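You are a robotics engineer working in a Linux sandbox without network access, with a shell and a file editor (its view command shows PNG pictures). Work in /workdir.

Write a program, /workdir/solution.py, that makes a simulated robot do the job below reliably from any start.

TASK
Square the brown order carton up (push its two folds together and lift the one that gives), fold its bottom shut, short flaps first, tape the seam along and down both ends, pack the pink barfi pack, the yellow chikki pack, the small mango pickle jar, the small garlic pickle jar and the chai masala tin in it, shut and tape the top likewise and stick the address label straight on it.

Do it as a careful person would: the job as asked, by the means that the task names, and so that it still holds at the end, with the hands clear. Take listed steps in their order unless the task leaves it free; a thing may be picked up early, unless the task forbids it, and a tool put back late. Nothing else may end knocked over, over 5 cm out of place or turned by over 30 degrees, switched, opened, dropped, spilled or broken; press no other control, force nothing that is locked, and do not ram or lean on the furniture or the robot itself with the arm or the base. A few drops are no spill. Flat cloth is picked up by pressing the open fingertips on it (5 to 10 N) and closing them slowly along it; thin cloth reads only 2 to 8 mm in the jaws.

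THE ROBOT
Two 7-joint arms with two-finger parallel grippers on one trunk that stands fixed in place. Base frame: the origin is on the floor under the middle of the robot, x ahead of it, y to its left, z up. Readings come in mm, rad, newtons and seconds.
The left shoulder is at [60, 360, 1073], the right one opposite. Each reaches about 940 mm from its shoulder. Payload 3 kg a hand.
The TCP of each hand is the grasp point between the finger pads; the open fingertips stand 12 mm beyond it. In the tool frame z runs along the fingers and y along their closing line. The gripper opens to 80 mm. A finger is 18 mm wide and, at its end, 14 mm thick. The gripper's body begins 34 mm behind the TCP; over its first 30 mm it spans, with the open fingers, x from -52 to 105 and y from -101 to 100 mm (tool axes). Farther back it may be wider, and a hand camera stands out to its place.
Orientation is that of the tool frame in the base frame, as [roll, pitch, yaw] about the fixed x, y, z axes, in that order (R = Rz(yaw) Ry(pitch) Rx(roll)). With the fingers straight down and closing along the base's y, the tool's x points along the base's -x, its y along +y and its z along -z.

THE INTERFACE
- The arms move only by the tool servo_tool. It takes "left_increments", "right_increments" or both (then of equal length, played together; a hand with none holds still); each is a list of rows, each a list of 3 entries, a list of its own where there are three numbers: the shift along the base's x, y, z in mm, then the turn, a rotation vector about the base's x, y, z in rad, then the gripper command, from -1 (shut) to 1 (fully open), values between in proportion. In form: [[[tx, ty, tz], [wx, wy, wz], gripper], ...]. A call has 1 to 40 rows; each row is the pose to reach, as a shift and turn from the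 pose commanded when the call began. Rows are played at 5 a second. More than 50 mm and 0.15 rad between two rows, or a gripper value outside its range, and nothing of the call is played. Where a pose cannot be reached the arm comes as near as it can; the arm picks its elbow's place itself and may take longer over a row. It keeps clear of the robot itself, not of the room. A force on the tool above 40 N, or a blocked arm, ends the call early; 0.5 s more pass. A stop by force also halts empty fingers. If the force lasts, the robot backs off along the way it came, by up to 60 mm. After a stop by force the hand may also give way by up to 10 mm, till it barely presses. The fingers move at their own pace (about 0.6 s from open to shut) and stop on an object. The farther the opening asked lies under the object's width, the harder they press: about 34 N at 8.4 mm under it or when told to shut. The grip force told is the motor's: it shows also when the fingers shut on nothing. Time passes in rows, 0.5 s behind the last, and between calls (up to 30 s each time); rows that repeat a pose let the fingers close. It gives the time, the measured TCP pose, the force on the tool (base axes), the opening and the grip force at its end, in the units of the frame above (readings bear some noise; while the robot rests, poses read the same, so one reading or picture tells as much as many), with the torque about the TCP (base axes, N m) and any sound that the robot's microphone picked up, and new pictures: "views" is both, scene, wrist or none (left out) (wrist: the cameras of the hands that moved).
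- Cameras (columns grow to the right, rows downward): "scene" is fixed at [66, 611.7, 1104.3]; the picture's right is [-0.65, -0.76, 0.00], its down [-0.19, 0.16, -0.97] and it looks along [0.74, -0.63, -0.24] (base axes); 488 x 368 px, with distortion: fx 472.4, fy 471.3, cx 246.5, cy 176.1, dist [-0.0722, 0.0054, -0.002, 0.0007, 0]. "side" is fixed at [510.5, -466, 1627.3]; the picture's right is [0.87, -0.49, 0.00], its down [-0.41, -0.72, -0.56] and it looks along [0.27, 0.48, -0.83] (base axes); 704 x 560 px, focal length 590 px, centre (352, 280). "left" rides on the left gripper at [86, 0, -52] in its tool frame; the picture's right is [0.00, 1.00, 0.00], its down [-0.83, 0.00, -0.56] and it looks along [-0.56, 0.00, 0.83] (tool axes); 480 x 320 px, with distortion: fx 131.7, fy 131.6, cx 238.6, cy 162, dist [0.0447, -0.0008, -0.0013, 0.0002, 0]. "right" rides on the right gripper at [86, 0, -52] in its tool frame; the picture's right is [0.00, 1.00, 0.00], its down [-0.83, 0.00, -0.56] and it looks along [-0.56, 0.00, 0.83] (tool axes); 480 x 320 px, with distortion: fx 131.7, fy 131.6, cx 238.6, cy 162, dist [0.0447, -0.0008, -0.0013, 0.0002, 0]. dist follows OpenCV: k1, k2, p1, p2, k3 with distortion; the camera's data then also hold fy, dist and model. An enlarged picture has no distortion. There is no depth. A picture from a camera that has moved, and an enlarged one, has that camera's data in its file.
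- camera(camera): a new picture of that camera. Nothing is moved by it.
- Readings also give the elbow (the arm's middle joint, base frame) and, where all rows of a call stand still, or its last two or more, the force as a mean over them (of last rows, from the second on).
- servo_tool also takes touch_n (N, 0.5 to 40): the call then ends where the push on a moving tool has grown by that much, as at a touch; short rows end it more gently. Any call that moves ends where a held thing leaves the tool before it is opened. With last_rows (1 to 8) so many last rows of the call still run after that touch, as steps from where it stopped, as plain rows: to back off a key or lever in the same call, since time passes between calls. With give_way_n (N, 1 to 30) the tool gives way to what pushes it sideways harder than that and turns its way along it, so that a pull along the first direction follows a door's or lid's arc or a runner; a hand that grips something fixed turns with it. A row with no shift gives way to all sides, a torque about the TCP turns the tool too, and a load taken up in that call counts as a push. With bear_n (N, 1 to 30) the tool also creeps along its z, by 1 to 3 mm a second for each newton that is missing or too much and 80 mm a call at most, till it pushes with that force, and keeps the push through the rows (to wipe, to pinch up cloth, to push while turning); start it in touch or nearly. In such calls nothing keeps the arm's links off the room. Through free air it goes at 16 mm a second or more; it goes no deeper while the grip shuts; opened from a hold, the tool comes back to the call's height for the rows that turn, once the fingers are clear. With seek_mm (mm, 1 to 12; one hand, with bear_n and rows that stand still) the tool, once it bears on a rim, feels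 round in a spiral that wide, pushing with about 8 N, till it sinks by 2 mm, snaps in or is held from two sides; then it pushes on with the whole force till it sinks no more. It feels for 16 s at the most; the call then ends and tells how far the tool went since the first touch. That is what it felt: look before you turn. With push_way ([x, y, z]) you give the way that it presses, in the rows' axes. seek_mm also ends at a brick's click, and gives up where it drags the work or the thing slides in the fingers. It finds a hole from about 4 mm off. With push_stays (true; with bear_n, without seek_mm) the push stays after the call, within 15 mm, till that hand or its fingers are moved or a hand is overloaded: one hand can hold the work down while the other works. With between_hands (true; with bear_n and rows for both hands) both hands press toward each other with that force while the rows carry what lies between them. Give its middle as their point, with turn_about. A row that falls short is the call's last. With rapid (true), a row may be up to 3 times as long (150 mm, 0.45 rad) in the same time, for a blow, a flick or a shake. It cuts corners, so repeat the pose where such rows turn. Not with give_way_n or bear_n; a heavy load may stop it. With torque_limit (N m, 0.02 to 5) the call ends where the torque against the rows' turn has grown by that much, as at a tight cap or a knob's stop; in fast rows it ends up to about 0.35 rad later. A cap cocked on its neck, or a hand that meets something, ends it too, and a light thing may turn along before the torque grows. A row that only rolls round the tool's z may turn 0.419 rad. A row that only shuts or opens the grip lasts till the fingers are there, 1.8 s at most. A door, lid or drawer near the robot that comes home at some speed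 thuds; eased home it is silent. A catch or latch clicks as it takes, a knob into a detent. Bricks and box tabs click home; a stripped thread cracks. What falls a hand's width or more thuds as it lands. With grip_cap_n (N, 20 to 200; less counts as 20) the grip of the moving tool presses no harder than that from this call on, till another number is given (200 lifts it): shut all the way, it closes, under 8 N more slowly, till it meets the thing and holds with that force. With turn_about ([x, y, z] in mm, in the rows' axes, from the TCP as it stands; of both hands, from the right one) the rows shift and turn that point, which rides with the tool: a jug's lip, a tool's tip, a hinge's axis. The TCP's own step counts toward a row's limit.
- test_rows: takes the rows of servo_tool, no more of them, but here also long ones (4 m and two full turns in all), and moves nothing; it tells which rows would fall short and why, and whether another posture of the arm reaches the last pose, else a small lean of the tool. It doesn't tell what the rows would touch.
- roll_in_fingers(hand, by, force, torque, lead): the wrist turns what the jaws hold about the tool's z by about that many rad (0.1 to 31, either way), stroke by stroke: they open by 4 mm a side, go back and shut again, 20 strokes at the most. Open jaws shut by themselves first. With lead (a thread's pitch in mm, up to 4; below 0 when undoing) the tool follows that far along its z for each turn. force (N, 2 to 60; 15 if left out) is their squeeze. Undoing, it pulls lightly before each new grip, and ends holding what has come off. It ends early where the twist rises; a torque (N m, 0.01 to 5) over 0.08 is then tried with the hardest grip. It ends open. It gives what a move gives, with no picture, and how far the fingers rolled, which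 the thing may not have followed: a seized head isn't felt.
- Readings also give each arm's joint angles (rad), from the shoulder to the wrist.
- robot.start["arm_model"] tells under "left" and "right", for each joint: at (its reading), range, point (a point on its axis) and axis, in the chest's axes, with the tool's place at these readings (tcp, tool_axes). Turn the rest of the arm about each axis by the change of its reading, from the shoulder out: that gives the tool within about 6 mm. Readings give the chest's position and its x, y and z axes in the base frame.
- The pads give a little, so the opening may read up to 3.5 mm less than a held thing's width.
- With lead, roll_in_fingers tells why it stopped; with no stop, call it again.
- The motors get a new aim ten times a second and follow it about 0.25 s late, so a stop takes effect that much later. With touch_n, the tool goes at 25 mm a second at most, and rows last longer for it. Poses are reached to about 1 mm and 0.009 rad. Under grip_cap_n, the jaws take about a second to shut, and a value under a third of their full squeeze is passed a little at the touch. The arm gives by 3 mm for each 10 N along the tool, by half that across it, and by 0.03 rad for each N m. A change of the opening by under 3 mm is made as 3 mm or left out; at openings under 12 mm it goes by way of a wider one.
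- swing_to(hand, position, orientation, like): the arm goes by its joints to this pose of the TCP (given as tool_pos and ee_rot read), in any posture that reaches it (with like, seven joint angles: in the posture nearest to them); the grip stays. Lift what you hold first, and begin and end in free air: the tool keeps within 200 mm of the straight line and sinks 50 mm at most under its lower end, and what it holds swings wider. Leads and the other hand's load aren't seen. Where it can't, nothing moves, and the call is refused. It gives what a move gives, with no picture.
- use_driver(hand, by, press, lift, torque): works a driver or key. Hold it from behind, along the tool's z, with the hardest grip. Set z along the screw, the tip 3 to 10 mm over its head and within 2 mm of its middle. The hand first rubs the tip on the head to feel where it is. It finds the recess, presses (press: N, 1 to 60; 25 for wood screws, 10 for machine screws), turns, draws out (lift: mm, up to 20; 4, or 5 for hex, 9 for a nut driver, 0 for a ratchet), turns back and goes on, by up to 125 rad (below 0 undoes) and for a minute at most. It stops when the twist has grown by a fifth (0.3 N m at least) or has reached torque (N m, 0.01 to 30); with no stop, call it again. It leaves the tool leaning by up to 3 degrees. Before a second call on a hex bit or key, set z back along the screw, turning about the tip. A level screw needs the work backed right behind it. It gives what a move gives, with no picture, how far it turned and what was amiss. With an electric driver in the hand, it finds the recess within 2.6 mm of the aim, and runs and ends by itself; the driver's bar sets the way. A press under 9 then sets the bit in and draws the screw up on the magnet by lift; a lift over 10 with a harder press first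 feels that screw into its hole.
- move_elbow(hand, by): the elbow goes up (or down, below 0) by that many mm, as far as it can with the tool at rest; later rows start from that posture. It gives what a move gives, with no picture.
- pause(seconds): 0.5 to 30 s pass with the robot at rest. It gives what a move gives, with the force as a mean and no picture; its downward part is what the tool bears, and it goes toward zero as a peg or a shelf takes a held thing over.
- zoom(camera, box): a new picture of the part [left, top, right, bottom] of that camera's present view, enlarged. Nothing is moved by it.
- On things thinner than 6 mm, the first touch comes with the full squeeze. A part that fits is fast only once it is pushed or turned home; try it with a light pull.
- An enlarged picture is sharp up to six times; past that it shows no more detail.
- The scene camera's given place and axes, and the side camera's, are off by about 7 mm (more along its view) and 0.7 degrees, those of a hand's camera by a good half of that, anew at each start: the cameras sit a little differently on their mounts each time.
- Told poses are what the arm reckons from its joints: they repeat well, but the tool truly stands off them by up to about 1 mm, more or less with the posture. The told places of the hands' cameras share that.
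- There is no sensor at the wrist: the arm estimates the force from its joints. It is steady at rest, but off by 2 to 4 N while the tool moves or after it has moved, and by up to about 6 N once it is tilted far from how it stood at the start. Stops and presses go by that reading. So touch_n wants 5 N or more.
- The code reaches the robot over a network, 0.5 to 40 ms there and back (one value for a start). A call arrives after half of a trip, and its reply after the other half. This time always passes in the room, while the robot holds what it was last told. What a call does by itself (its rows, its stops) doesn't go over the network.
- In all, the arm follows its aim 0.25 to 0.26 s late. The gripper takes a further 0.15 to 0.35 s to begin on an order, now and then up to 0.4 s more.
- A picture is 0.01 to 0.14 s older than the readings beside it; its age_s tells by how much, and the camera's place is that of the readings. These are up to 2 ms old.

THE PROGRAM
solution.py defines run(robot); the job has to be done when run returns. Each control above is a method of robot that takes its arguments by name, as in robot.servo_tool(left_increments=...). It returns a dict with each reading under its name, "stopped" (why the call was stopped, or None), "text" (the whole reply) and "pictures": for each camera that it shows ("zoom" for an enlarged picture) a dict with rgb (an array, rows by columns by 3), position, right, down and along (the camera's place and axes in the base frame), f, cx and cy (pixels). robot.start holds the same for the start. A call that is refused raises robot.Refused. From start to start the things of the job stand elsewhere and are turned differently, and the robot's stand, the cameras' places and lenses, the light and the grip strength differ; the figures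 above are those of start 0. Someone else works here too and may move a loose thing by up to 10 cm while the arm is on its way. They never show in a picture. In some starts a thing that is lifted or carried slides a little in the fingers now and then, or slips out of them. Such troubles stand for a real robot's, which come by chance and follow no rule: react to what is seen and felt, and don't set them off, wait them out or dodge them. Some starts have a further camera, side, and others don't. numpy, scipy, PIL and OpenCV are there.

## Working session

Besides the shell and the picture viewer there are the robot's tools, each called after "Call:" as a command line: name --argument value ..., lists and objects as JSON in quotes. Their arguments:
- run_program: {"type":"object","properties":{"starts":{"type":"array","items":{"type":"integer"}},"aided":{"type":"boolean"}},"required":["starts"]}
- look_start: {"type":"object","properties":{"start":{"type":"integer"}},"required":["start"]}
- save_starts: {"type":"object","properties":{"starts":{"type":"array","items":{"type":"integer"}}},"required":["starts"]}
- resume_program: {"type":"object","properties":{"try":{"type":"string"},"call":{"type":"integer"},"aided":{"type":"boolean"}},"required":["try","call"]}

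Start 0 reads:
time_s: 0.0
left_tool_pos: [530.3, 310.7, 1080.4]
left_ee_rot: [3.141, 0.002, 3.14]
left_force: [0.0, 0.0, 0.0]
left_wrist_torque: [0.0, 0.0, 0.0]
left_width: 80.0
left_grasp_force: 0.1
left_joint angles: [0.016, -0.23, 0.086, 2.302, 0.021, 1.068, 0.086]
left_elbow: [68.0, 353.0, 1399.0]
right_tool_pos: [505.8, -101.9, 1012.0]
right_ee_rot: [3.142, 0.0, 3.142]
right_force: [0.0, 0.0, 0.0]
right_wrist_torque: [0.0, 0.0, 0.0]
right_width: 80.0
right_grasp_force: 0.1
right_joint angles: [0.412, -0.026, 0.112, 2.264, 0.003, 0.906, 0.522]
right_elbow: [124.0, -322.0, 1390.9]
chest position: [0.0, -0.1, 1073.0]
chest axes: [[1.0, 0.0, 0.0], [0.0, 1.0, 0.0], [0.0, 0.0, 1.0]]
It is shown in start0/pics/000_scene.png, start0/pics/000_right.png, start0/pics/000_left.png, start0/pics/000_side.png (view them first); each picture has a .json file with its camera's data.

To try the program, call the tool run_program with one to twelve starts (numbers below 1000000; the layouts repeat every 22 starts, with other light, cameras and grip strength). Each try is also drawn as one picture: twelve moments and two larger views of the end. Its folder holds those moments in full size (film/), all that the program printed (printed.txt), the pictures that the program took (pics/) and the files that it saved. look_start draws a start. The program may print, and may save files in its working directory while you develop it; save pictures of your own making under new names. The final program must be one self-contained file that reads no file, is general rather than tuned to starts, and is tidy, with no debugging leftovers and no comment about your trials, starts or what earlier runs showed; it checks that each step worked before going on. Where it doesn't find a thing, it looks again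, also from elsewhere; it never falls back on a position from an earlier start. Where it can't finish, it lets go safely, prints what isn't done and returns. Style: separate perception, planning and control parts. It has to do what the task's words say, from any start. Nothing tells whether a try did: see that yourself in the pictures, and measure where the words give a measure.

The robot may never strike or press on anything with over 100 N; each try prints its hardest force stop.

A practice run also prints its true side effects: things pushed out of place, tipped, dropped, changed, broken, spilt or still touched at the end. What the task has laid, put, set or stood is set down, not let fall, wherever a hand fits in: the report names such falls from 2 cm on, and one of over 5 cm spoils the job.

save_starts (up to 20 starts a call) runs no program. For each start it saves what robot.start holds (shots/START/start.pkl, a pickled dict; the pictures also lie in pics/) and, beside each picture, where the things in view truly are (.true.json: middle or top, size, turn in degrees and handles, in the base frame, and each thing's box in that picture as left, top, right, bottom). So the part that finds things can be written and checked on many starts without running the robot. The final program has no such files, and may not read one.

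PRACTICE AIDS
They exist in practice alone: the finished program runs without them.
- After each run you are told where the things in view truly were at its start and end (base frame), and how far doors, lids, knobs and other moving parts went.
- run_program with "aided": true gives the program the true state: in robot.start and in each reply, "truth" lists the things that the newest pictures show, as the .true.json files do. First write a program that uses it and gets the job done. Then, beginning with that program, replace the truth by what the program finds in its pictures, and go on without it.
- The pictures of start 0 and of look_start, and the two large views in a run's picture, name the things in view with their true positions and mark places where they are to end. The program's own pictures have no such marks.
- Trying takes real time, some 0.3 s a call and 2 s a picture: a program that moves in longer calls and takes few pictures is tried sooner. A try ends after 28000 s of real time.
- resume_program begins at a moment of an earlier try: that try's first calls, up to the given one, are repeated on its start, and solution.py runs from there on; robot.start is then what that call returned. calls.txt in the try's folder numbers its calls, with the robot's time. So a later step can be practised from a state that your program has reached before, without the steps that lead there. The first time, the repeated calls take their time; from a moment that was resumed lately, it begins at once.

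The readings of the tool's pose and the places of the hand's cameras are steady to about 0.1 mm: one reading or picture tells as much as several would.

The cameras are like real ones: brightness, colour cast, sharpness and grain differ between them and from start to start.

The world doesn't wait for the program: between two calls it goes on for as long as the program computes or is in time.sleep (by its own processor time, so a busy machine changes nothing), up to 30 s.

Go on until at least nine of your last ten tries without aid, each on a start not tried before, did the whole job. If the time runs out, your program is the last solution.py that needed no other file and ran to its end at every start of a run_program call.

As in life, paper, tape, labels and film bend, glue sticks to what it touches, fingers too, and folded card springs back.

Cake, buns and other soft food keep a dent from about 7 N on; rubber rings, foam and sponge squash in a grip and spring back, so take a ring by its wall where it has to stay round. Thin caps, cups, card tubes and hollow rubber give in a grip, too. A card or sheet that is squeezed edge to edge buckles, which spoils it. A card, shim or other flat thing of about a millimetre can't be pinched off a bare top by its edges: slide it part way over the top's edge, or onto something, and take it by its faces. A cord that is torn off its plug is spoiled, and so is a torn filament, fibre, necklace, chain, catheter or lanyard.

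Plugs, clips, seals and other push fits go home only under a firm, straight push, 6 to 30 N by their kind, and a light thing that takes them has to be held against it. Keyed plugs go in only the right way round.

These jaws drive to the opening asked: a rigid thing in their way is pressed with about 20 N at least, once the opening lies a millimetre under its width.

```bash
cd /workdir; ls -laR . | head -60; nproc; free -g; python3 -c "import numpy, scipy, cv2, PIL; print(numpy.__version__, scipy.__version__, cv2.__version__)"; python3 --version
```

```text
.:
total 16
drwxr-xr-x  4 agent agent 4096 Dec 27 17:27 .
drwxr-xr-x 22 root  root  4096 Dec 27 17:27 ..
drwxr-xr-x  2 agent agent 4096 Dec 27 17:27 pics
drwxr-xr-x  3 agent agent 4096 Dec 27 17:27 start0

./pics:
total 8
drwxr-xr-x 2 agent agent 4096 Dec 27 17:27 .
drwxr-xr-x 4 agent agent 4096 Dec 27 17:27 ..

./start0:
total 12
drwxr-xr-x 3 agent agent 4096 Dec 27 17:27 .
drwxr-xr-x 4 agent agent 4096 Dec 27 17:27 ..
drwxr-xr-x 2 agent agent 4096 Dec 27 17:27 pics

./start0/pics:
total 1324
drwxr-xr-x 2 agent agent   4096 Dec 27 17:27 .
drwxr-xr-x 3 agent agent   4096 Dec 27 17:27 ..
-rw-r--r-- 1 agent agent    273 Jan  1  1970 000_left.json
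-rw-r--r-- 1 agent agent 241685 Jan  1  1970 000_left.png
-rw-r--r-- 1 agent agent    274 Jan  1  1970 000_right.json
-rw-r--r-- 1 agent agent 215993 Jan  1  1970 000_right.png
-rw-r--r-- 1 agent agent    271 Jan  1  1970 000_scene.json
-rw-r--r-- 1 agent agent 274407 Jan  1  1970 000_scene.png
-rw-r--r-- 1 agent agent    197 Jan  1  1970 000_side.json
-rw-r--r-- 1 agent agent 592529 Jan  1  1970 000_side.png
2
               total        used        free      shared  buff/cache   available
Mem:               3           0           3           0           0           3
Swap:              0           0           0
2.3.5 1.16.1 4.12.0
Python 3.13.15
```

View /workdir/start0/pics/000_scene.png

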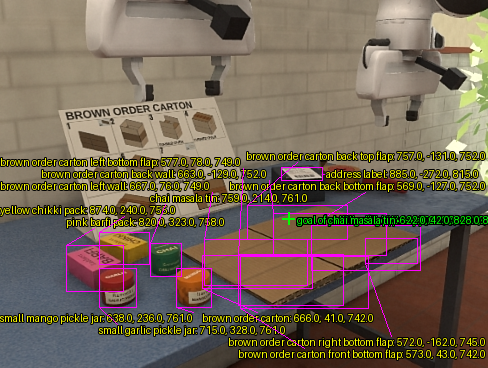

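View /workdir/start0/pics/000_side.png

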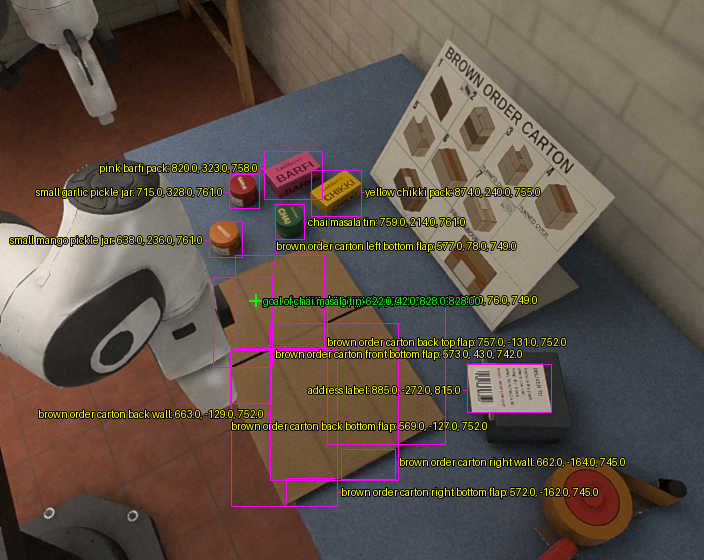

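View /workdir/start0/pics/000_left.png

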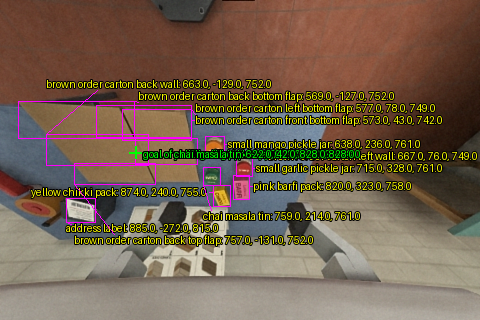

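View /workdir/start0/pics/000_right.png

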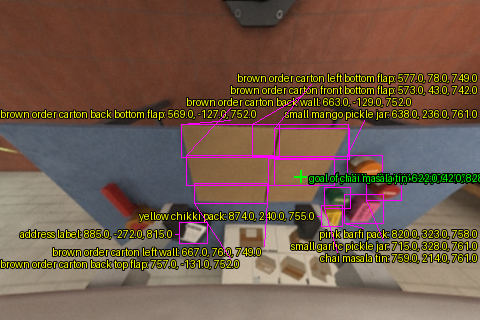

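Call:
save_starts --starts '[0,1,2,3,4,5,6,7,8,9,10,11,12,13,14,15,16,17,18,19]'

```text
shots/0: start.pkl, pics/000_scene.true.json, pics/000_right.true.json, pics/000_left.true.json, pics/000_side.true.json
shots/1: start.pkl, pics/000_scene.true.json, pics/000_right.true.json, pics/000_left.true.json, pics/000_side.true.json
shots/2: start.pkl, pics/000_scene.true.json, pics/000_right.true.json, pics/000_left.true.json, pics/000_side.true.json
shots/3: start.pkl, pics/000_scene.true.json, pics/000_right.true.json, pics/000_left.true.json, pics/000_side.true.json
shots/4: start.pkl, pics/000_scene.true.json, pics/000_right.true.json, pics/000_left.true.json, pics/000_side.true.json
shots/5: start.pkl, pics/000_scene.true.json, pics/000_right.true.json, pics/000_left.true.json, pics/000_side.true.json
shots/6: start.pkl, pics/000_scene.true.json, pics/000_right.true.json, pics/000_left.true.json, pics/000_side.true.json
shots/7: start.pkl, pics/000_scene.true.json, pics/000_right.true.json, pics/000_left.true.json, pics/000_side.true.json
shots/8: start.pkl, pics/000_scene.true.json, pics/000_right.true.json, pics/000_left.true.json, pics/000_side.true.json
shots/9: start.pkl, pics/000_scene.true.json, pics/000_right.true.json, pics/000_left.true.json, pics/000_side.true.json
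shots/10: start.pkl, pics/000_scene.true.json, pics/000_right.true.json, pics/000_left.true.json, pics/000_side.true.json
shots/11: start.pkl, pics/000_scene.true.json, pics/000_right.true.json, pics/000_left.true.json, pics/000_side.true.json
shots/12: start.pkl, pics/000_scene.true.json, pics/000_right.true.json, pics/000_left.true.json, pics/000_side.true.json
shots/13: start.pkl, pics/000_scene.true.json, pics/000_right.true.json, pics/000_left.true.json, pics/000_side.true.json
shots/14: start.pkl, pics/000_scene.true.json, pics/000_right.true.json, pics/000_left.true.json, pics/000_side.true.json
shots/15: start.pkl, pics/000_scene.true.json, pics/000_right.true.json, pics/000_left.true.json, pics/000_side.true.json
shots/16: start.pkl, pics/000_scene.true.json, pics/000_right.true.json, pics/000_left.true.json, pics/000_side.true.json
shots/17: start.pkl, pics/000_scene.true.json, pics/000_right.true.json, pics/000_left.true.json, pics/000_side.true.json
shots/18: start.pkl, pics/000_scene.true.json, pics/000_right.true.json, pics/000_left.true.json, pics/000_side.true.json
shots/19: start.pkl, pics/000_scene.true.json, pics/000_right.true.json, pics/000_left.true.json, pics/000_side.true.json
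```

```bash
cd /workdir; cat start0/pics/*.json; ls shots shots/0 shots/0/pics
```

```text
{"position": [443.9, 310.2, 1132.3], "right": [0.0013, 1.0, -0.0015], "down": [0.8263, -0.0002, 0.5633], "along": [0.5633, -0.0019, -0.8263], "f": 131.7, "cx": 238.6, "cy": 162.0, "fy": 131.6, "dist": [0.0447, -0.0008, -0.0013, 0.0002, 0], "model": "radial", "age_s": 0.03}{"position": [419.5, -101.9, 1064.8], "right": [-0.001, 1.0, -0.0014], "down": [0.8273, 0.0016, 0.5617], "along": [0.5617, -0.0006, -0.8274], "f": 131.7, "cx": 238.6, "cy": 162.0, "fy": 131.6, "dist": [0.0447, -0.0008, -0.0013, 0.0002, 0], "model": "radial", "age_s": 0.016}{"position": [66.0, 611.7, 1104.3], "right": [-0.6481, -0.7616, 0.0], "down": [-0.1851, 0.1575, -0.97], "along": [0.7388, -0.6286, -0.243], "f": 472.4, "cx": 246.5, "cy": 176.1, "fy": 471.3, "dist": [-0.0722, 0.0054, -0.002, 0.0007, 0], "model": "radial", "age_s": 0.032}{"position": [510.5, -466.0, 1627.3], "right": [0.8708, -0.4917, 0.0], "down": [-0.4085, -0.7234, -0.5566], "along": [0.2737, 0.4847, -0.8308], "f": 589.6, "cx": 352.0, "cy": 280.0, "age_s": 0.041}shots:
0
1
10
11
12
13
14
15
16
17
18
19
2
3
4
5
6
7
8
9

shots/0:
pics
start.pkl

shots/0/pics:
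000_left.json
000_left.png
000_left.true.json
000_right.json
000_right.png
000_right.true.json
000_scene.json
000_scene.png
000_scene.true.json
000_side.json
000_side.png
000_side.true.json
```

```bash
cd /workdir; python3 -c "
import json
d=json.load(open('shots/0/pics/000_side.true.json'))
print(type(d))
for t in (d if isinstance(d,list) else d.items()): print(t)
"; python3 -c "
import pickle
s=pickle.load(open('/workdir/shots/0/start.pkl','rb'))
print(s.keys())
print(s['text'])
print(s['arm_model'])
"
```

```text
<class 'dict'>
('time_s', 0.0)
('things', [{'name': 'brown order carton', 'centre': [666.0, 41.0, 742.0], 'size': [240.0, 101.0, 4.0], 'yaw': -91.0, 'tilt': 0, 'foot_top_z': [740.0, 743.0]}, {'name': 'pink barfi pack', 'centre': [820.0, 323.0, 758.0], 'size': [100.0, 55.0, 36.0], 'yaw': 4.0, 'tilt': 0, 'foot_top_z': [740.0, 776.0], 'box': [264, 151, 322, 199]}, {'name': 'brown order carton inside', 'top': [622.0, 42.0, 828.0], 'size': [228.0, 158.0], 'yaw': -91.0}, {'name': 'yellow chikki pack', 'centre': [874.0, 240.0, 755.0], 'size': [90.0, 50.0, 30.0], 'yaw': 12.0, 'tilt': 0, 'foot_top_z': [740.0, 770.0], 'box': [311, 170, 361, 216]}, {'name': 'small mango pickle jar', 'centre': [638.0, 236.0, 761.0], 'size': [54.0, 54.0, 43.0], 'yaw': -77.0, 'tilt': 0, 'foot_top_z': [740.0, 783.0], 'box': [209, 221, 242, 257]}, {'name': 'small garlic pickle jar', 'centre': [715.0, 328.0, 761.0], 'size': [54.0, 54.0, 43.0], 'yaw': -95.0, 'tilt': 0, 'foot_top_z': [740.0, 783.0], 'box': [229, 174, 259, 208]}, {'name': 'chai masala tin', 'centre': [759.0, 214.0, 761.0], 'size': [54.0, 54.0, 42.0], 'yaw': -94.0, 'tilt': 0, 'foot_top_z': [740.0, 782.0], 'box': [275, 204, 304, 239]}, {'name': 'address label', 'centre': [885.0, -272.0, 815.0], 'size': [76.0, 114.0, 0.0], 'yaw':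 -120.0, 'tilt': 0, 'foot_top_z': [814.0, 816.0], 'box': [467, 364, 551, 412]}, {'name': 'brown order carton back bottom flap', 'centre': [569.0, -127.0, 752.0], 'handles': [[533.0, -165.0, 752.0]], 'moves': 'turns', 'axis': [-0.02, -1.0, 0.0], 'pivot': [612.0, -128.0, 752.0], 'now': 0.0, 'shut_open': [90.0, 0.0], 'box': [231, 350, 337, 506]}, {'name': 'brown order carton right bottom flap', 'centre': [572.0, -162.0, 745.0], 'handles': [[538.0, -134.0, 744.0]], 'moves': 'turns', 'axis': [0.02, 1.0, -0.03], 'pivot': [615.0, -163.0, 745.0], 'now': -0.0, 'shut_open': [90.0, 0.0], 'box': [286, 478, 337, 506]}, {'name': 'brown order carton back wall', 'centre': [663.0, -129.0, 752.0], 'moves': 'turns', 'axis': [-1.0, 0.02, 0.0], 'pivot': [660.0, -249.0, 750.0], 'now': 178.0, 'shut_open': [90.0, 0.0], 'box': [270, 323, 398, 480]}, {'name': 'brown order carton front bottom flap', 'centre': [573.0, 43.0, 742.0], 'handles': [[539.0, 83.0, 742.0]], 'moves': 'turns', 'axis': [0.02, 1.0, 0.0], 'pivot': [616.0, 42.0, 742.0], 'now': 0.0, 'shut_open': [90.0, 0.0], 'box': [230, 349, 271, 403]}, {'name': 'brown order carton right wall', 'centre': [662.0, -164.0, 745.0], 'moves': 'turns', 'axis': [-1.0, 0.02, 0.0], 'pivot': [664.0, -79.0, 743.0], 'now': 2.0, 'shut_open': [90.0, 0.0], 'box': [341, 449, 395, 479]}, {'name': 'brown order carton left bottom flap', 'centre': [577.0, 78.0, 749.0], 'handles': [[542.0, 51.0, 750.0]], 'moves': 'turns', 'axis': [-0.02, -1.0, 0.03], 'pivot': [620.0, 77.0, 749.0], 'now': 0.0, 'shut_open': [90.0, 0.0], 'box': [213, 277, 272, 367]}, {'name': 'brown order carton left wall', 'centre': [667.0, 76.0, 749.0], 'moves': 'turns', 'axis': [-1.0, 0.02, 0.0], 'pivot': [665.0, -9.0, 750.0], 'now': 2.0, 'shut_open': [90.0, 0.0], 'box': [235, 255, 324, 348]}, {'name':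 'brown order carton back top flap', 'centre': [757.0, -131.0, 752.0], 'handles': [[791.0, -132.0, 752.0]], 'moves': 'turns', 'axis': [0.02, 1.0, 0.0], 'pivot': [713.0, -130.0, 752.0], 'now': 0.0, 'shut_open': [90.0, 0.0], 'box': [327, 304, 445, 444]}])
dict_keys(['stopped', 'text', 'time_s', 'left_tool_pos', 'left_ee_rot', 'left_force', 'left_wrist_torque', 'left_width', 'left_grasp_force', 'left_joint angles', 'left_elbow', 'right_tool_pos', 'right_ee_rot', 'right_force', 'right_wrist_torque', 'right_width', 'right_grasp_force', 'right_joint angles', 'right_elbow', 'chest position', 'chest axes', 'pictures', 'arm_model'])
time_s: 0.0
left_tool_pos: [530.3, 310.7, 1080.4]
left_ee_rot: [3.141, 0.002, 3.14]
left_force: [0.0, 0.0, 0.0]
left_wrist_torque: [0.0, 0.0, 0.0]
left_width: 80.0
left_grasp_force: 0.1
left_joint angles: [0.016, -0.23, 0.086, 2.302, 0.021, 1.068, 0.086]
left_elbow: [68.0, 353.0, 1399.0]
right_tool_pos: [505.8, -101.9, 1012.0]
right_ee_rot: [3.142, 0.0, 3.142]
right_force: [0.0, 0.0, 0.0]
right_wrist_torque: [0.0, 0.0, 0.0]
right_width: 80.0
right_grasp_force: 0.1
right_joint angles: [0.412, -0.026, 0.112, 2.264, 0.003, 0.906, 0.522]
right_elbow: [124.0, -322.0, 1390.9]
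chest position: [0.0, -0.1, 1073.0]
chest axes: [[1.0, 0.0, 0.0], [0.0, 1.0, 0.0], [0.0, 0.0, 1.0]]
{'left': {'at': [0.01518, -0.23073, 0.085, 2.30209, 0.02147, 1.06779, 0.08622], 'range': [[-2.86234, 2.86234], [-1.72788, 1.72788], [-2.86234, 2.86234], [0.10472, 3.03687], [-2.86234, 2.86234], [-0.57596, 3.12414], [-3.64774, 2.07694]], 'point': [[60.0, 360.0, 0.0], [60.0, 360.0, 0.0], [-12.2, 361.1, 307.6], [67.7, 352.9, 326.4], [442.5, 318.2, 214.2], [442.5, 318.2, 214.2], [530.3, 310.6, 107.4]], 'axis': [[0.0, 0.0, -1.0], [0.0152, 0.9999, 0.0], [0.2286, -0.0035, -0.9735], [0.0978, 0.995, 0.0194], [-0.8736, 0.0765, 0.4805], [0.0876, 0.9962, 0.0007], [-0.0019, -0.0005, 1.0]], 'slides': [False, False, False, False, False, False, False], 'tcp': [530.5, 310.6, 7.4], 'tool_axes': [[-1.0, 0.0015, -0.0019], [0.0015, 1.0, 0.0005], [0.0019, 0.0005, -1.0]]}, 'right': {'at': [0.41277, -0.02705, 0.11135, 2.26299, 0.00401, 0.90513, 0.52116], 'range': [[-2.86234, 2.86234], [-1.72788, 1.72788], [-2.86234, 2.86234], [0.10472, 3.03687], [-2.86234, 2.86234], [-0.57596, 3.12414], [-3.64774, 2.07694]], 'point': [[60.0, -360.0, 0.0], [60.0, -360.0, 0.0], [52.2, -363.4, 315.9], [123.6, -322.2, 318.1], [429.5, -146.0, 146.0], [429.5, -146.0, 146.0], [505.8, -102.1, 39.0]], 'axis': [[0.0, 0.0, 1.0], [-0.4011, 0.916, 0.0], [-0.0248, -0.0108, 0.9996], [-0.5004, 0.8658, -0.003], [0.6821, 0.392, -0.6173], [-0.4982, 0.8671, 0.0001], [0.0002, 0.0003, -1.0]], 'slides': [False, False, False, False, False, False, False], 'tcp': [505.8, -102.1, -61.0], 'tool_axes': [[-1.0, -0.0004, -0.0002], [-0.0004, 1.0, 0.0003], [0.0002, 0.0003, -1.0]]}}
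```

```bash
cd /workdir; python3 -c "
import cv2,numpy as np
ims=[cv2.imread(f'shots/0/pics/000_{c}.png') for c in ['side','scene']]
a=cv2.resize(ims[0],None,fx=1.6,fy=1.6,interpolation=cv2.INTER_CUBIC)
cv2.imwrite('/tmp/a.png',a)
"
python3 - <<'E'
import json
for s in range(20):
    T={}
    for c in ['side','scene','left','right']:
        try: d=json.load(open(f'/workdir/shots/{s}/pics/000_{c}.true.json'))
        except Exception as e: print(s,c,'none'); continue
        for t in d['things']: T[t['name']]=t
    import pickle
    S=pickle.load(open(f'/workdir/shots/{s}/start.pkl','rb'))
    c=T['brown order carton']
    print(s,list(S['pictures']),c['centre'],c['size'],c['yaw'],c['foot_top_z'],'|',[ (k.split()[-2][:4],v['centre'][:2],v['yaw']) for k,v in T.items() if 'carton' not in k])
E
```

```text
0 ['scene', 'right', 'left', 'side'] [666.0, 41.0, 742.0] [240.0, 101.0, 4.0] -91.0 [740.0, 743.0] | [('barf', [820.0, 323.0], 4.0), ('chik', [874.0, 240.0], 12.0), ('pick', [638.0, 236.0], -77.0), ('pick', [715.0, 328.0], -95.0), ('masa', [759.0, 214.0], -94.0), ('addr', [885.0, -272.0], -120.0)]
1 ['scene', 'right', 'left', 'side'] [719.0, 32.0, 742.0] [240.0, 101.0, 4.0] -88.0 [740.0, 743.0] | [('barf', [811.0, 332.0], -20.0), ('chik', [841.0, 223.0], -11.0), ('pick', [602.0, 244.0], -57.0), ('pick', [678.0, 386.0], -71.0), ('masa', [689.0, 267.0], -102.0), ('addr', [909.0, -258.0], -91.0)]
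2 ['scene', 'right', 'left', 'side'] [708.0, 62.0, 742.0] [240.0, 101.0, 4.0] -93.0 [740.0, 743.0] | [('barf', [826.0, 364.0], 16.0), ('chik', [858.0, 217.0], -12.0), ('pick', [622.0, 236.0], -106.0), ('pick', [623.0, 368.0], -58.0), ('masa', [757.0, 238.0], -115.0), ('addr', [748.0, -311.0], -86.0), ('labe', [774.0, -309.0], -86.0)]
3 ['scene', 'right', 'left', 'side'] [736.0, 10.0, 742.0] [240.0, 101.0, 4.0] -104.0 [740.0, 743.0] | [('barf', [796.0, 378.0], 12.0), ('chik', [874.0, 189.0], -6.0), ('pick', [633.0, 222.0], -82.0), ('pick', [653.0, 340.0], -106.0), ('masa', [745.0, 268.0], -88.0), ('addr', [888.0, -275.0], -95.0)]
4 ['scene', 'right', 'left', 'side'] [737.0, 11.0, 742.0] [240.0, 101.0, 4.0] -106.0 [740.0, 743.0] | [('barf', [796.0, 334.0], -4.0), ('chik', [898.0, 168.0], -21.0), ('pick', [661.0, 253.0], -61.0), ('pick', [689.0, 369.0], -96.0), ('masa', [795.0, 226.0], -106.0), ('addr', [832.0, -308.0], -89.0), ('labe', [858.0, -307.0], -89.0)]
5 ['scene', 'right', 'left', 'side'] [722.0, 62.0, 742.0] [240.0, 101.0, 4.0] -87.0 [740.0, 743.0] | [('barf', [788.0, 357.0], 7.0), ('chik', [899.0, 223.0], -20.0), ('pick', [659.0, 239.0], -73.0), ('pick', [633.0, 341.0], -88.0), ('masa', [750.0, 252.0], -93.0), ('addr', [911.0, -274.0], -82.0)]
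6 ['scene', 'right', 'left', 'side'] [691.0, 17.0, 742.0] [240.0, 101.0, 4.0] -86.0 [740.0, 743.0] | [('barf', [851.0, 333.0], 16.0), ('chik', [905.0, 219.0], -11.0), ('pick', [677.0, 187.0], -97.0), ('pick', [681.0, 325.0], -88.0), ('masa', [791.0, 222.0], -109.0), ('addr', [912.0, -354.0], -88.0)]
7 ['scene', 'right', 'left', 'side'] [721.0, 48.0, 742.0] [240.0, 101.0, 4.0] -97.0 [740.0, 743.0] | [('barf', [876.0, 322.0], -8.0), ('chik', [859.0, 233.0], 0.0), ('pick', [626.0, 244.0], -90.0), ('pick', [699.0, 377.0], -65.0), ('masa', [713.0, 269.0], -76.0), ('addr', [833.0, -321.0], -83.0), ('labe', [858.0, -317.0], -83.0), ('tape', [766.0, -480.0], 9.0)]
8 ['scene', 'right', 'left', 'side'] [700.0, 55.0, 742.0] [240.0, 101.0, 4.0] -96.0 [740.0, 743.0] | [('barf', [758.0, 374.0], -16.0), ('chik', [842.0, 267.0], -26.0), ('pick', [642.0, 227.0], -94.0), ('pick', [616.0, 330.0], -114.0), ('masa', [726.0, 283.0], -97.0), ('addr', [899.0, -205.0], -106.0), ('labe', [924.0, -212.0], -106.0)]
9 ['scene', 'right', 'left', 'side'] [729.0, 22.0, 742.0] [240.0, 101.0, 4.0] -94.0 [740.0, 743.0] | [('barf', [781.0, 338.0], 9.0), ('chik', [899.0, 244.0], 8.0), ('pick', [649.0, 222.0], -90.0), ('pick', [638.0, 329.0], -87.0), ('masa', [780.0, 231.0], -123.0), ('addr', [919.0, -222.0], -85.0)]
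10 ['scene', 'right', 'left', 'side'] [736.0, 47.0, 742.0] [240.0, 101.0, 4.0] -87.0 [740.0, 743.0] | [('barf', [801.0, 327.0], -5.0), ('chik', [867.0, 236.0], 18.0), ('pick', [629.0, 224.0], -104.0), ('pick', [620.0, 356.0], -58.0), ('masa', [762.0, 224.0], -88.0), ('addr', [772.0, -304.0], -88.0), ('labe', [798.0, -303.0], -88.0)]
11 ['scene', 'right', 'left', 'side'] [696.0, 47.0, 742.0] [240.0, 101.0, 4.0] -92.0 [740.0, 743.0] | [('barf', [760.0, 356.0], 24.0), ('chik', [857.0, 216.0], 0.0), ('pick', [651.0, 247.0], -72.0), ('pick', [603.0, 350.0], -116.0), ('masa', [763.0, 227.0], -79.0), ('addr', [799.0, -324.0], -89.0), ('labe', [825.0, -323.0], -89.0)]
12 ['scene', 'right', 'left', 'side'] [695.0, 50.0, 742.0] [240.0, 101.0, 4.0] -94.0 [740.0, 743.0] | [('barf', [850.0, 358.0], 2.0), ('chik', [847.0, 236.0], 12.0), ('pick', [649.0, 247.0], -85.0), ('pick', [734.0, 386.0], -63.0), ('masa', [735.0, 271.0], -87.0), ('addr', [854.0, -319.0], -87.0)]
13 ['scene', 'right', 'left', 'side'] [710.0, 24.0, 742.0] [240.0, 101.0, 4.0] -96.0 [740.0, 743.0] | [('barf', [753.0, 374.0], 1.0), ('chik', [834.0, 284.0], 3.0), ('pick', [595.0, 234.0], -70.0), ('pick', [627.0, 330.0], -93.0), ('masa', [681.0, 231.0], -75.0), ('addr', [884.0, -297.0], -65.0)]
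14 ['scene', 'right', 'left', 'side'] [670.0, 40.0, 742.0] [240.0, 101.0, 4.0] -95.0 [740.0, 743.0] | [('barf', [765.0, 390.0], 9.0), ('chik', [862.0, 247.0], -30.0), ('pick', [655.0, 231.0], -119.0), ('pick', [607.0, 332.0], -91.0), ('masa', [747.0, 222.0], -95.0), ('addr', [884.0, -292.0], -72.0)]Traceback (most recent call last):
  File "<stdin>", line 10, in <module>
KeyError: 'brown order carton'
```

View /tmp/a.png

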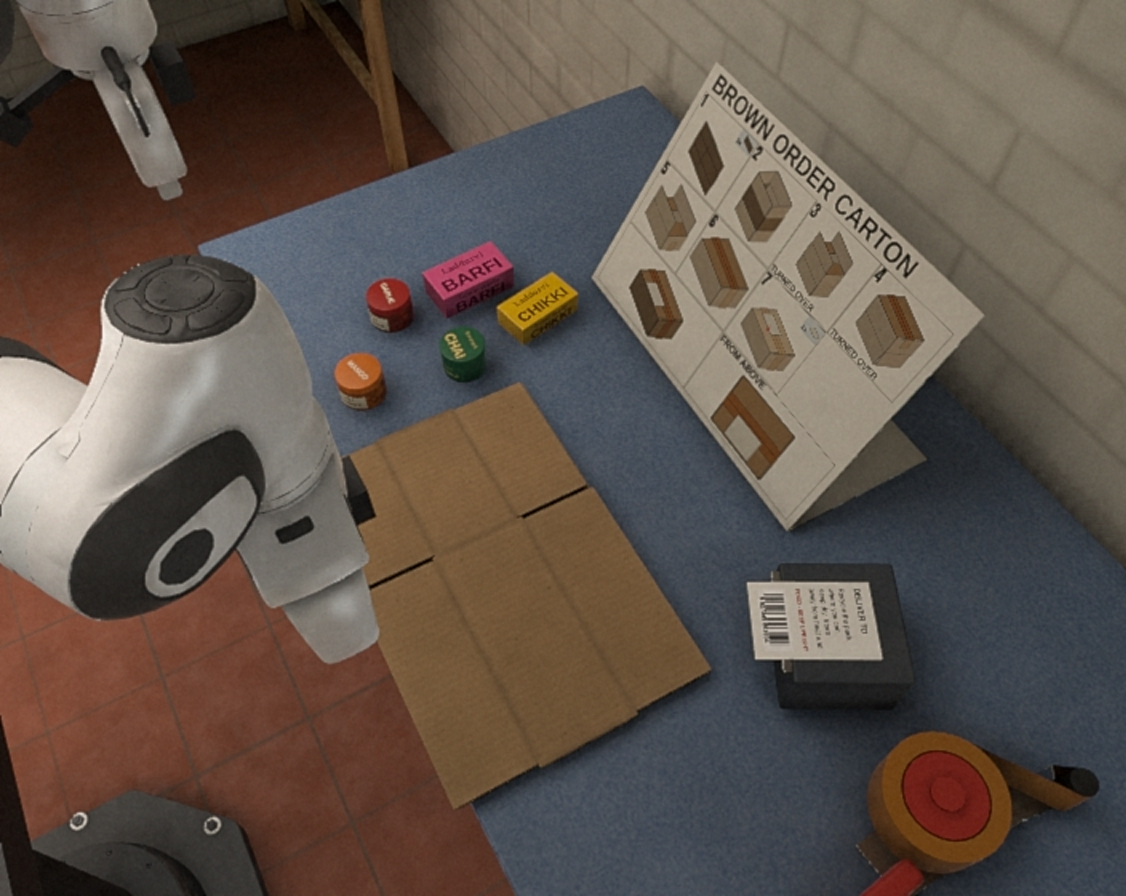

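```bash
cd /workdir; python3 - <<'E'
import json,pickle
for s in range(20):
    T={}
    for c in ['side','scene','left','right']:
        try: d=json.load(open(f'/workdir/shots/{s}/pics/000_{c}.true.json'))
        except Exception as e: print(s,c,'none'); continue
        for t in d['things']: T[t['name']]=t
    S=pickle.load(open(f'/workdir/shots/{s}/start.pkl','rb'))
    print(s,S['left_tool_pos'],S['right_tool_pos'],S['chest position'],S['pictures']['side']['position'],S['pictures']['scene']['position'])
    if s in (7,15): print([ (k,v.get('centre'),v.get('size'),v.get('yaw'),v.get('foot_top_z'),v.get('handles')) for k,v in T.items() if 'carton' not in k or s==15])
E
cat > solution.py <<'E'
import numpy as np
from PIL import Image
def run(robot):
    for n,b in [('card',[360,30,620,340]),('gun',[500,400,704,560]),('lab',[450,330,590,460]),('c1',[400,60,520,180]),('c2',[480,120,600,240]),('c3',[410,200,530,320])]:
        r=robot.zoom(camera='side',box=b)
        print(n,r['pictures']['zoom']['rgb'].shape)
    r=robot.zoom(camera='scene',box=[50,90,240,240])
    print(r['text'])
E
```

```text
0 [530.3, 310.7, 1080.4] [505.8, -101.9, 1012.0] [0.0, -0.1, 1073.0] [ 510.5 -466.  1627.3] [  66.   611.7 1104.3]
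1 [449.1, 327.1, 980.0] [588.2, -164.4, 1011.2] [-0.1, -0.0, 1073.2] [ 555.9  734.6 1415.9] [ 268.4 -632.5 1149.8]
2 [547.1, 315.0, 1002.8] [650.7, -179.0, 1035.0] [-0.1, -0.0, 1073.0] [ 705.2  724.3 1473.8] [ 196.  -653.2 1218.8]
3 [423.9, 300.5, 1053.6] [680.3, -126.4, 1032.7] [0.1, -0.0, 1073.0] [ 370.8 -592.7 1389. ] [ 206.8 1077.7 1319.9]
4 [509.2, 258.2, 1014.9] [636.1, -227.8, 1014.3] [-0.0, 0.1, 1073.0] [ 635.1  860.2 1763.6] [ 476.2  796.4 1143.4]
5 [481.2, 374.8, 1008.9] [588.8, -106.8, 1087.5] [-0.1, 0.0, 1073.1] [ 513.3  639.7 1507.8] [ 162.7 -613.2 1050.1]
6 [449.7, 319.2, 994.3] [619.4, -158.3, 997.8] [-0.2, -0.1, 1073.1] [ 478.2  514.9 1592. ] [  -27.4 -1412.5  1303.2]
7 [508.0, 347.4, 1039.3] [636.3, -201.3, 1006.1] [0.1, -0.0, 1072.9] [ 988.   545.9 1561.4] [ 254.6 1120.8 1286.2]
[('pink barfi pack', [876.0, 322.0, 758.0], [100.0, 55.0, 36.0], -8.0, [740.0, 776.0], None), ('yellow chikki pack', [859.0, 233.0, 755.0], [90.0, 50.0, 30.0], 0.0, [740.0, 770.0], None), ('small mango pickle jar', [626.0, 244.0, 761.0], [54.0, 54.0, 43.0], -90.0, [740.0, 783.0], None), ('small garlic pickle jar', [699.0, 377.0, 761.0], [54.0, 54.0, 43.0], -65.0, [740.0, 783.0], None), ('chai masala tin', [713.0, 269.0, 761.0], [54.0, 54.0, 42.0], -76.0, [740.0, 782.0], None), ('address label', [833.0, -321.0, 815.0], [76.0, 114.0, 0.0], -83.0, [814.0, 816.0], None), ('label feeder', [858.0, -317.0, 777.0], [120.0, 118.0, 75.0], -83.0, [740.0, 815.0], None), ('red tape gun', [766.0, -480.0, 769.0], [307.0, 125.0, 58.0], 9.0, [740.0, 798.0], [[676.0, -512.0, 769.0]])]
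8 [468.3, 291.9, 1062.6] [641.8, -170.7, 982.5] [0.0, 0.1, 1072.9] [ 168.5 1272.7 1894.4] [ 482.9  901.6 1146.8]
9 [539.0, 337.6, 1008.8] [634.4, -159.5, 1065.4] [-0.1, 0.0, 1073.0] [ 902.2  696.5 1446. ] [ 220.4 -607.9 1104.8]
10 [592.3, 350.7, 1027.5] [495.5, -165.4, 1009.1] [-0.1, 0.0, 1073.0] [ 541.2 -510.1 1546. ] [  62.   965.5 1259.7]
11 [534.1, 288.1, 988.9] [677.5, -136.6, 1053.7] [-0.1, -0.1, 1073.0] [ 716.6  605.4 1557.8] [ 296.9  760.2 1101. ]
12 [541.0, 300.7, 981.6] [524.2, -95.1, 1078.0] [-0.1, 0.1, 1073.1] [ 399.3 -636.3 1437.9] [ 111.8  692.3 1110.4]
13 [591.3, 344.0, 1027.9] [610.1, -154.6, 1066.4] [0.0, 0.1, 1073.1] [ 915.9  696.5 1412.3] [ 272.8 1149.  1123. ]
14 [490.0, 276.8, 1058.4] [600.3, -132.8, 1072.2] [0.1, -0.1, 1072.9] [ 842.6  576.3 1597.1] [ 178.4 1127.  1233.6]
15 [473.4, 318.2, 1075.4] [519.8, -161.7, 1019.1] [-0.1, 0.1, 1073.0] [ 665.2 -492.3 1625.7] [  242.6 -1057.3  1236.7]
[('pink barfi pack', [895.0, 333.0, 758.0], [100.0, 55.0, 36.0], 31.0, [740.0, 776.0], None), ('brown order carton inside', None, [228.0, 158.0], -83.0, None, None), ('yellow chikki pack', [888.0, 210.0, 755.0], [90.0, 50.0, 30.0], -22.0, [740.0, 770.0], None), ('small mango pickle jar', [697.0, 245.0, 761.0], [54.0, 54.0, 43.0], -86.0, [740.0, 783.0], None), ('small garlic pickle jar', [769.0, 398.0, 761.0], [54.0, 54.0, 43.0], -120.0, [740.0, 783.0], None), ('chai masala tin', [787.0, 261.0, 761.0], [54.0, 54.0, 42.0], -90.0, [740.0, 782.0], None), ('address label', [958.0, -291.0, 815.0], [76.0, 114.0, 0.0], -88.0, [814.0, 816.0], None), ('brown order carton back bottom flap', [605.0, -105.0, 752.0], None, None, None, [[575.0, -148.0, 752.0]]), ('brown order carton right bottom flap', [613.0, -139.0, 745.0], None, None, None, [[575.0, -116.0, 744.0]]), ('brown order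 carton back wall', [698.0, -93.0, 752.0], None, None, None, None), ('brown order carton right wall', [702.0, -128.0, 745.0], None, None, None, None), ('brown order carton front bottom flap', [583.0, 64.0, 742.0], None, None, None, [[544.0, 98.0, 742.0]]), ('brown order carton left bottom flap', [582.0, 99.0, 749.0], None, None, None, [[551.0, 67.0, 750.0]]), ('brown order carton right top flap', [792.0, -116.0, 745.0], None, None, None, [[826.0, -111.0, 745.0]]), ('brown order carton back top flap', [791.0, -81.0, 752.0], None, None, None, [[825.0, -76.0, 752.0]]), ('brown order carton left wall', [672.0, 111.0, 749.0], None, None, None, None)]
16 [581.9, 357.2, 1017.3] [680.1, -162.9, 1041.3] [-0.0, -0.0, 1073.0] [  145.5 -1152.2  1907. ] [ 161.1 -642.1 1151.4]
17 [458.6, 289.2, 1033.7] [527.8, -110.1, 1009.1] [0.0, -0.0, 1073.0] [ 444.   612.1 1534.7] [ 252.1 -693.3 1087.8]
18 [565.8, 315.4, 1044.8] [665.5, -144.6, 1065.5] [0.1, -0.2, 1073.2] [ 615.6  653.3 1546.6] [ 161.3 -534.9 1224.2]
19 [579.7, 360.5, 1026.5] [508.0, -85.6, 1029.6] [0.0, 0.1, 1073.0] [ 470.3 -820.2 1791.4] [ 179.4 -620.  1178.4]
```

Call:
run_program --starts '[0]'

```text
start 0: the program ran to its end; ended at 0 s after 7 calls; force stops 0; side effects: none; picture: runs/002_start0/film.png
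truly, at the start (base frame, mm): brown order carton middle [666.0, 41.0, 742.0], turned -91.0 degrees; pink barfi pack middle [820.0, 323.0, 758.0], turned 4.0 degrees; brown order carton inside top [622.0, 42.0, 828.0], turned -91.0 degrees; yellow chikki pack middle [874.0, 240.0, 755.0], turned 12.0 degrees; small mango pickle jar middle [638.0, 236.0, 761.0], turned -77.0 degrees; small garlic pickle jar middle [715.0, 328.0, 761.0], turned -95.0 degrees; chai masala tin middle [759.0, 214.0, 761.0], turned -94.0 degrees; address label middle [885.0, -272.0, 815.0], turned -120.0 degrees; brown order carton back bottom flap middle [569.0, -127.0, 752.0], turned to 0.0 degrees (shut 90.0, open 0.0); brown order carton right bottom flap middle [572.0, -162.0, 745.0], turned to -0.0 degrees (shut 90.0, open 0.0); brown order carton back wall middle [663.0, -129.0, 752.0], turned to 178.0 degrees (shut 90.0, open 0.0); brown order carton front bottom flap middle [573.0, 43.0, 742.0], turned to 0.0 degrees (shut 90.0, open 0.0); brown order carton right wall middle [662.0, -164.0, 745.0], turned to 2.0 degrees (shut 90.0, open 0.0); brown order carton left bottom flap middle [577.0, 78.0, 749.0], turned to 0.0 degrees (shut 90.0, open 0.0); brown order carton left wall middle [667.0, 76.0, 749.0], turned to 2.0 degrees (shut 90.0, open 0.0); brown order carton back top flap middle [757.0, -131.0, 752.0], turned to 0.0 degrees (shut 90.0, open 0.0)
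truly, at the end (base frame, mm): brown order carton middle [666.0, 41.0, 742.0], turned -91.0 degrees; pink barfi pack middle [820.0, 323.0, 758.0], turned 4.0 degrees; brown order carton inside top [622.0, 42.0, 828.0], turned -91.0 degrees; yellow chikki pack middle [874.0, 240.0, 755.0], turned 12.0 degrees; small mango pickle jar middle [638.0, 236.0, 761.0], turned -77.0 degrees; small garlic pickle jar middle [715.0, 328.0, 761.0], turned -95.0 degrees; chai masala tin middle [759.0, 214.0, 761.0], turned -94.0 degrees; address label middle [885.0, -272.0, 815.0], turned -120.0 degrees; brown order carton back bottom flap middle [569.0, -127.0, 752.0], turned to 0.0 degrees (shut 90.0, open 0.0); brown order carton right bottom flap middle [572.0, -162.0, 745.0], turned to -0.0 degrees (shut 90.0, open 0.0); brown order carton back wall middle [663.0, -129.0, 752.0], turned to 178.0 degrees (shut 90.0, open 0.0); brown order carton front bottom flap middle [573.0, 43.0, 742.0], turned to 0.0 degrees (shut 90.0, open 0.0); brown order carton right wall middle [662.0, -164.0, 745.0], turned to 2.0 degrees (shut 90.0, open 0.0); brown order carton left bottom flap middle [577.0, 78.0, 749.0], turned to 0.0 degrees (shut 90.0, open 0.0); brown order carton left wall middle [667.0, 76.0, 749.0], turned to 2.0 degrees (shut 90.0, open 0.0); brown order carton back top flap middle [757.0, -131.0, 752.0], turned to 0.0 degrees (shut 90.0, open 0.0)
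truly, parts that move: brown order carton back bottom flap turns from 90 (shut) to 0 (open) degrees: 0 at the start, 0 to 0 on the way, 0 at the end; brown order carton right bottom flap turns from 90 (shut) to 0 (open) degrees: -0 at the start, -0 to -0 on the way, -0 at the end; brown order carton back wall turns from 90 (shut) to 0 (open) degrees: 178 at the start, 178 to 178 on the way, 178 at the end; brown order carton front bottom flap turns from 90 (shut) to 0 (open) degrees: 0 at the start, 0 to 0 on the way, 0 at the end; brown order carton right wall turns from 90 (shut) to 0 (open) degrees: 2 at the start, 2 to 2 on the way, 2 at the end; brown order carton left bottom flap turns from 90 (shut) to 0 (open) degrees: 0 at the start, 0 to 0 on the way, 0 at the end; brown order carton left wall turns from 90 (shut) to 0 (open) degrees: 2 at the start, 2 to 2 on the way, 2 at the end; brown order carton back top flap turns from 90 (shut) to 0 (open) degrees: 0 at the start, 0 to 0 on the way, 0 at the end
card (560, 704, 3)
gun (560, 704, 3)
lab (560, 704, 3)
c1 (560, 704, 3)
c2 (560, 704, 3)
c3 (560, 704, 3)
2.44 times; it has an f, cx and cy of its own
```

```bash
cd /workdir; ls runs/002_start0 runs/002_start0/pics; python3 -c "
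import cv2,numpy as np,glob
f=sorted(glob.glob('runs/002_start0/pics/*zoom*.png'))
ims=[cv2.imread(x) for x in f]
cv2.imwrite('/tmp/a.png',np.vstack([np.hstack([ims[0],ims[1]]),np.hstack([ims[2],cv2.resize(ims[6],(704,560))])]))
cv2.imwrite('/tmp/b.png',np.hstack([ims[3],ims[4],ims[5]]))
"
```

```text
runs/002_start0:
calls.txt
film
film.png
pics
printed.txt
solution.py

runs/002_start0/pics:
000_left.json
000_left.png
000_right.json
000_right.png
000_scene.json
000_scene.png
000_side.json
000_side.png
001_zoom.json
001_zoom.png
002_zoom.json
002_zoom.png
003_zoom.json
003_zoom.png
004_zoom.json
004_zoom.png
005_zoom.json
005_zoom.png
006_zoom.json
006_zoom.png
007_zoom.json
007_zoom.png
```

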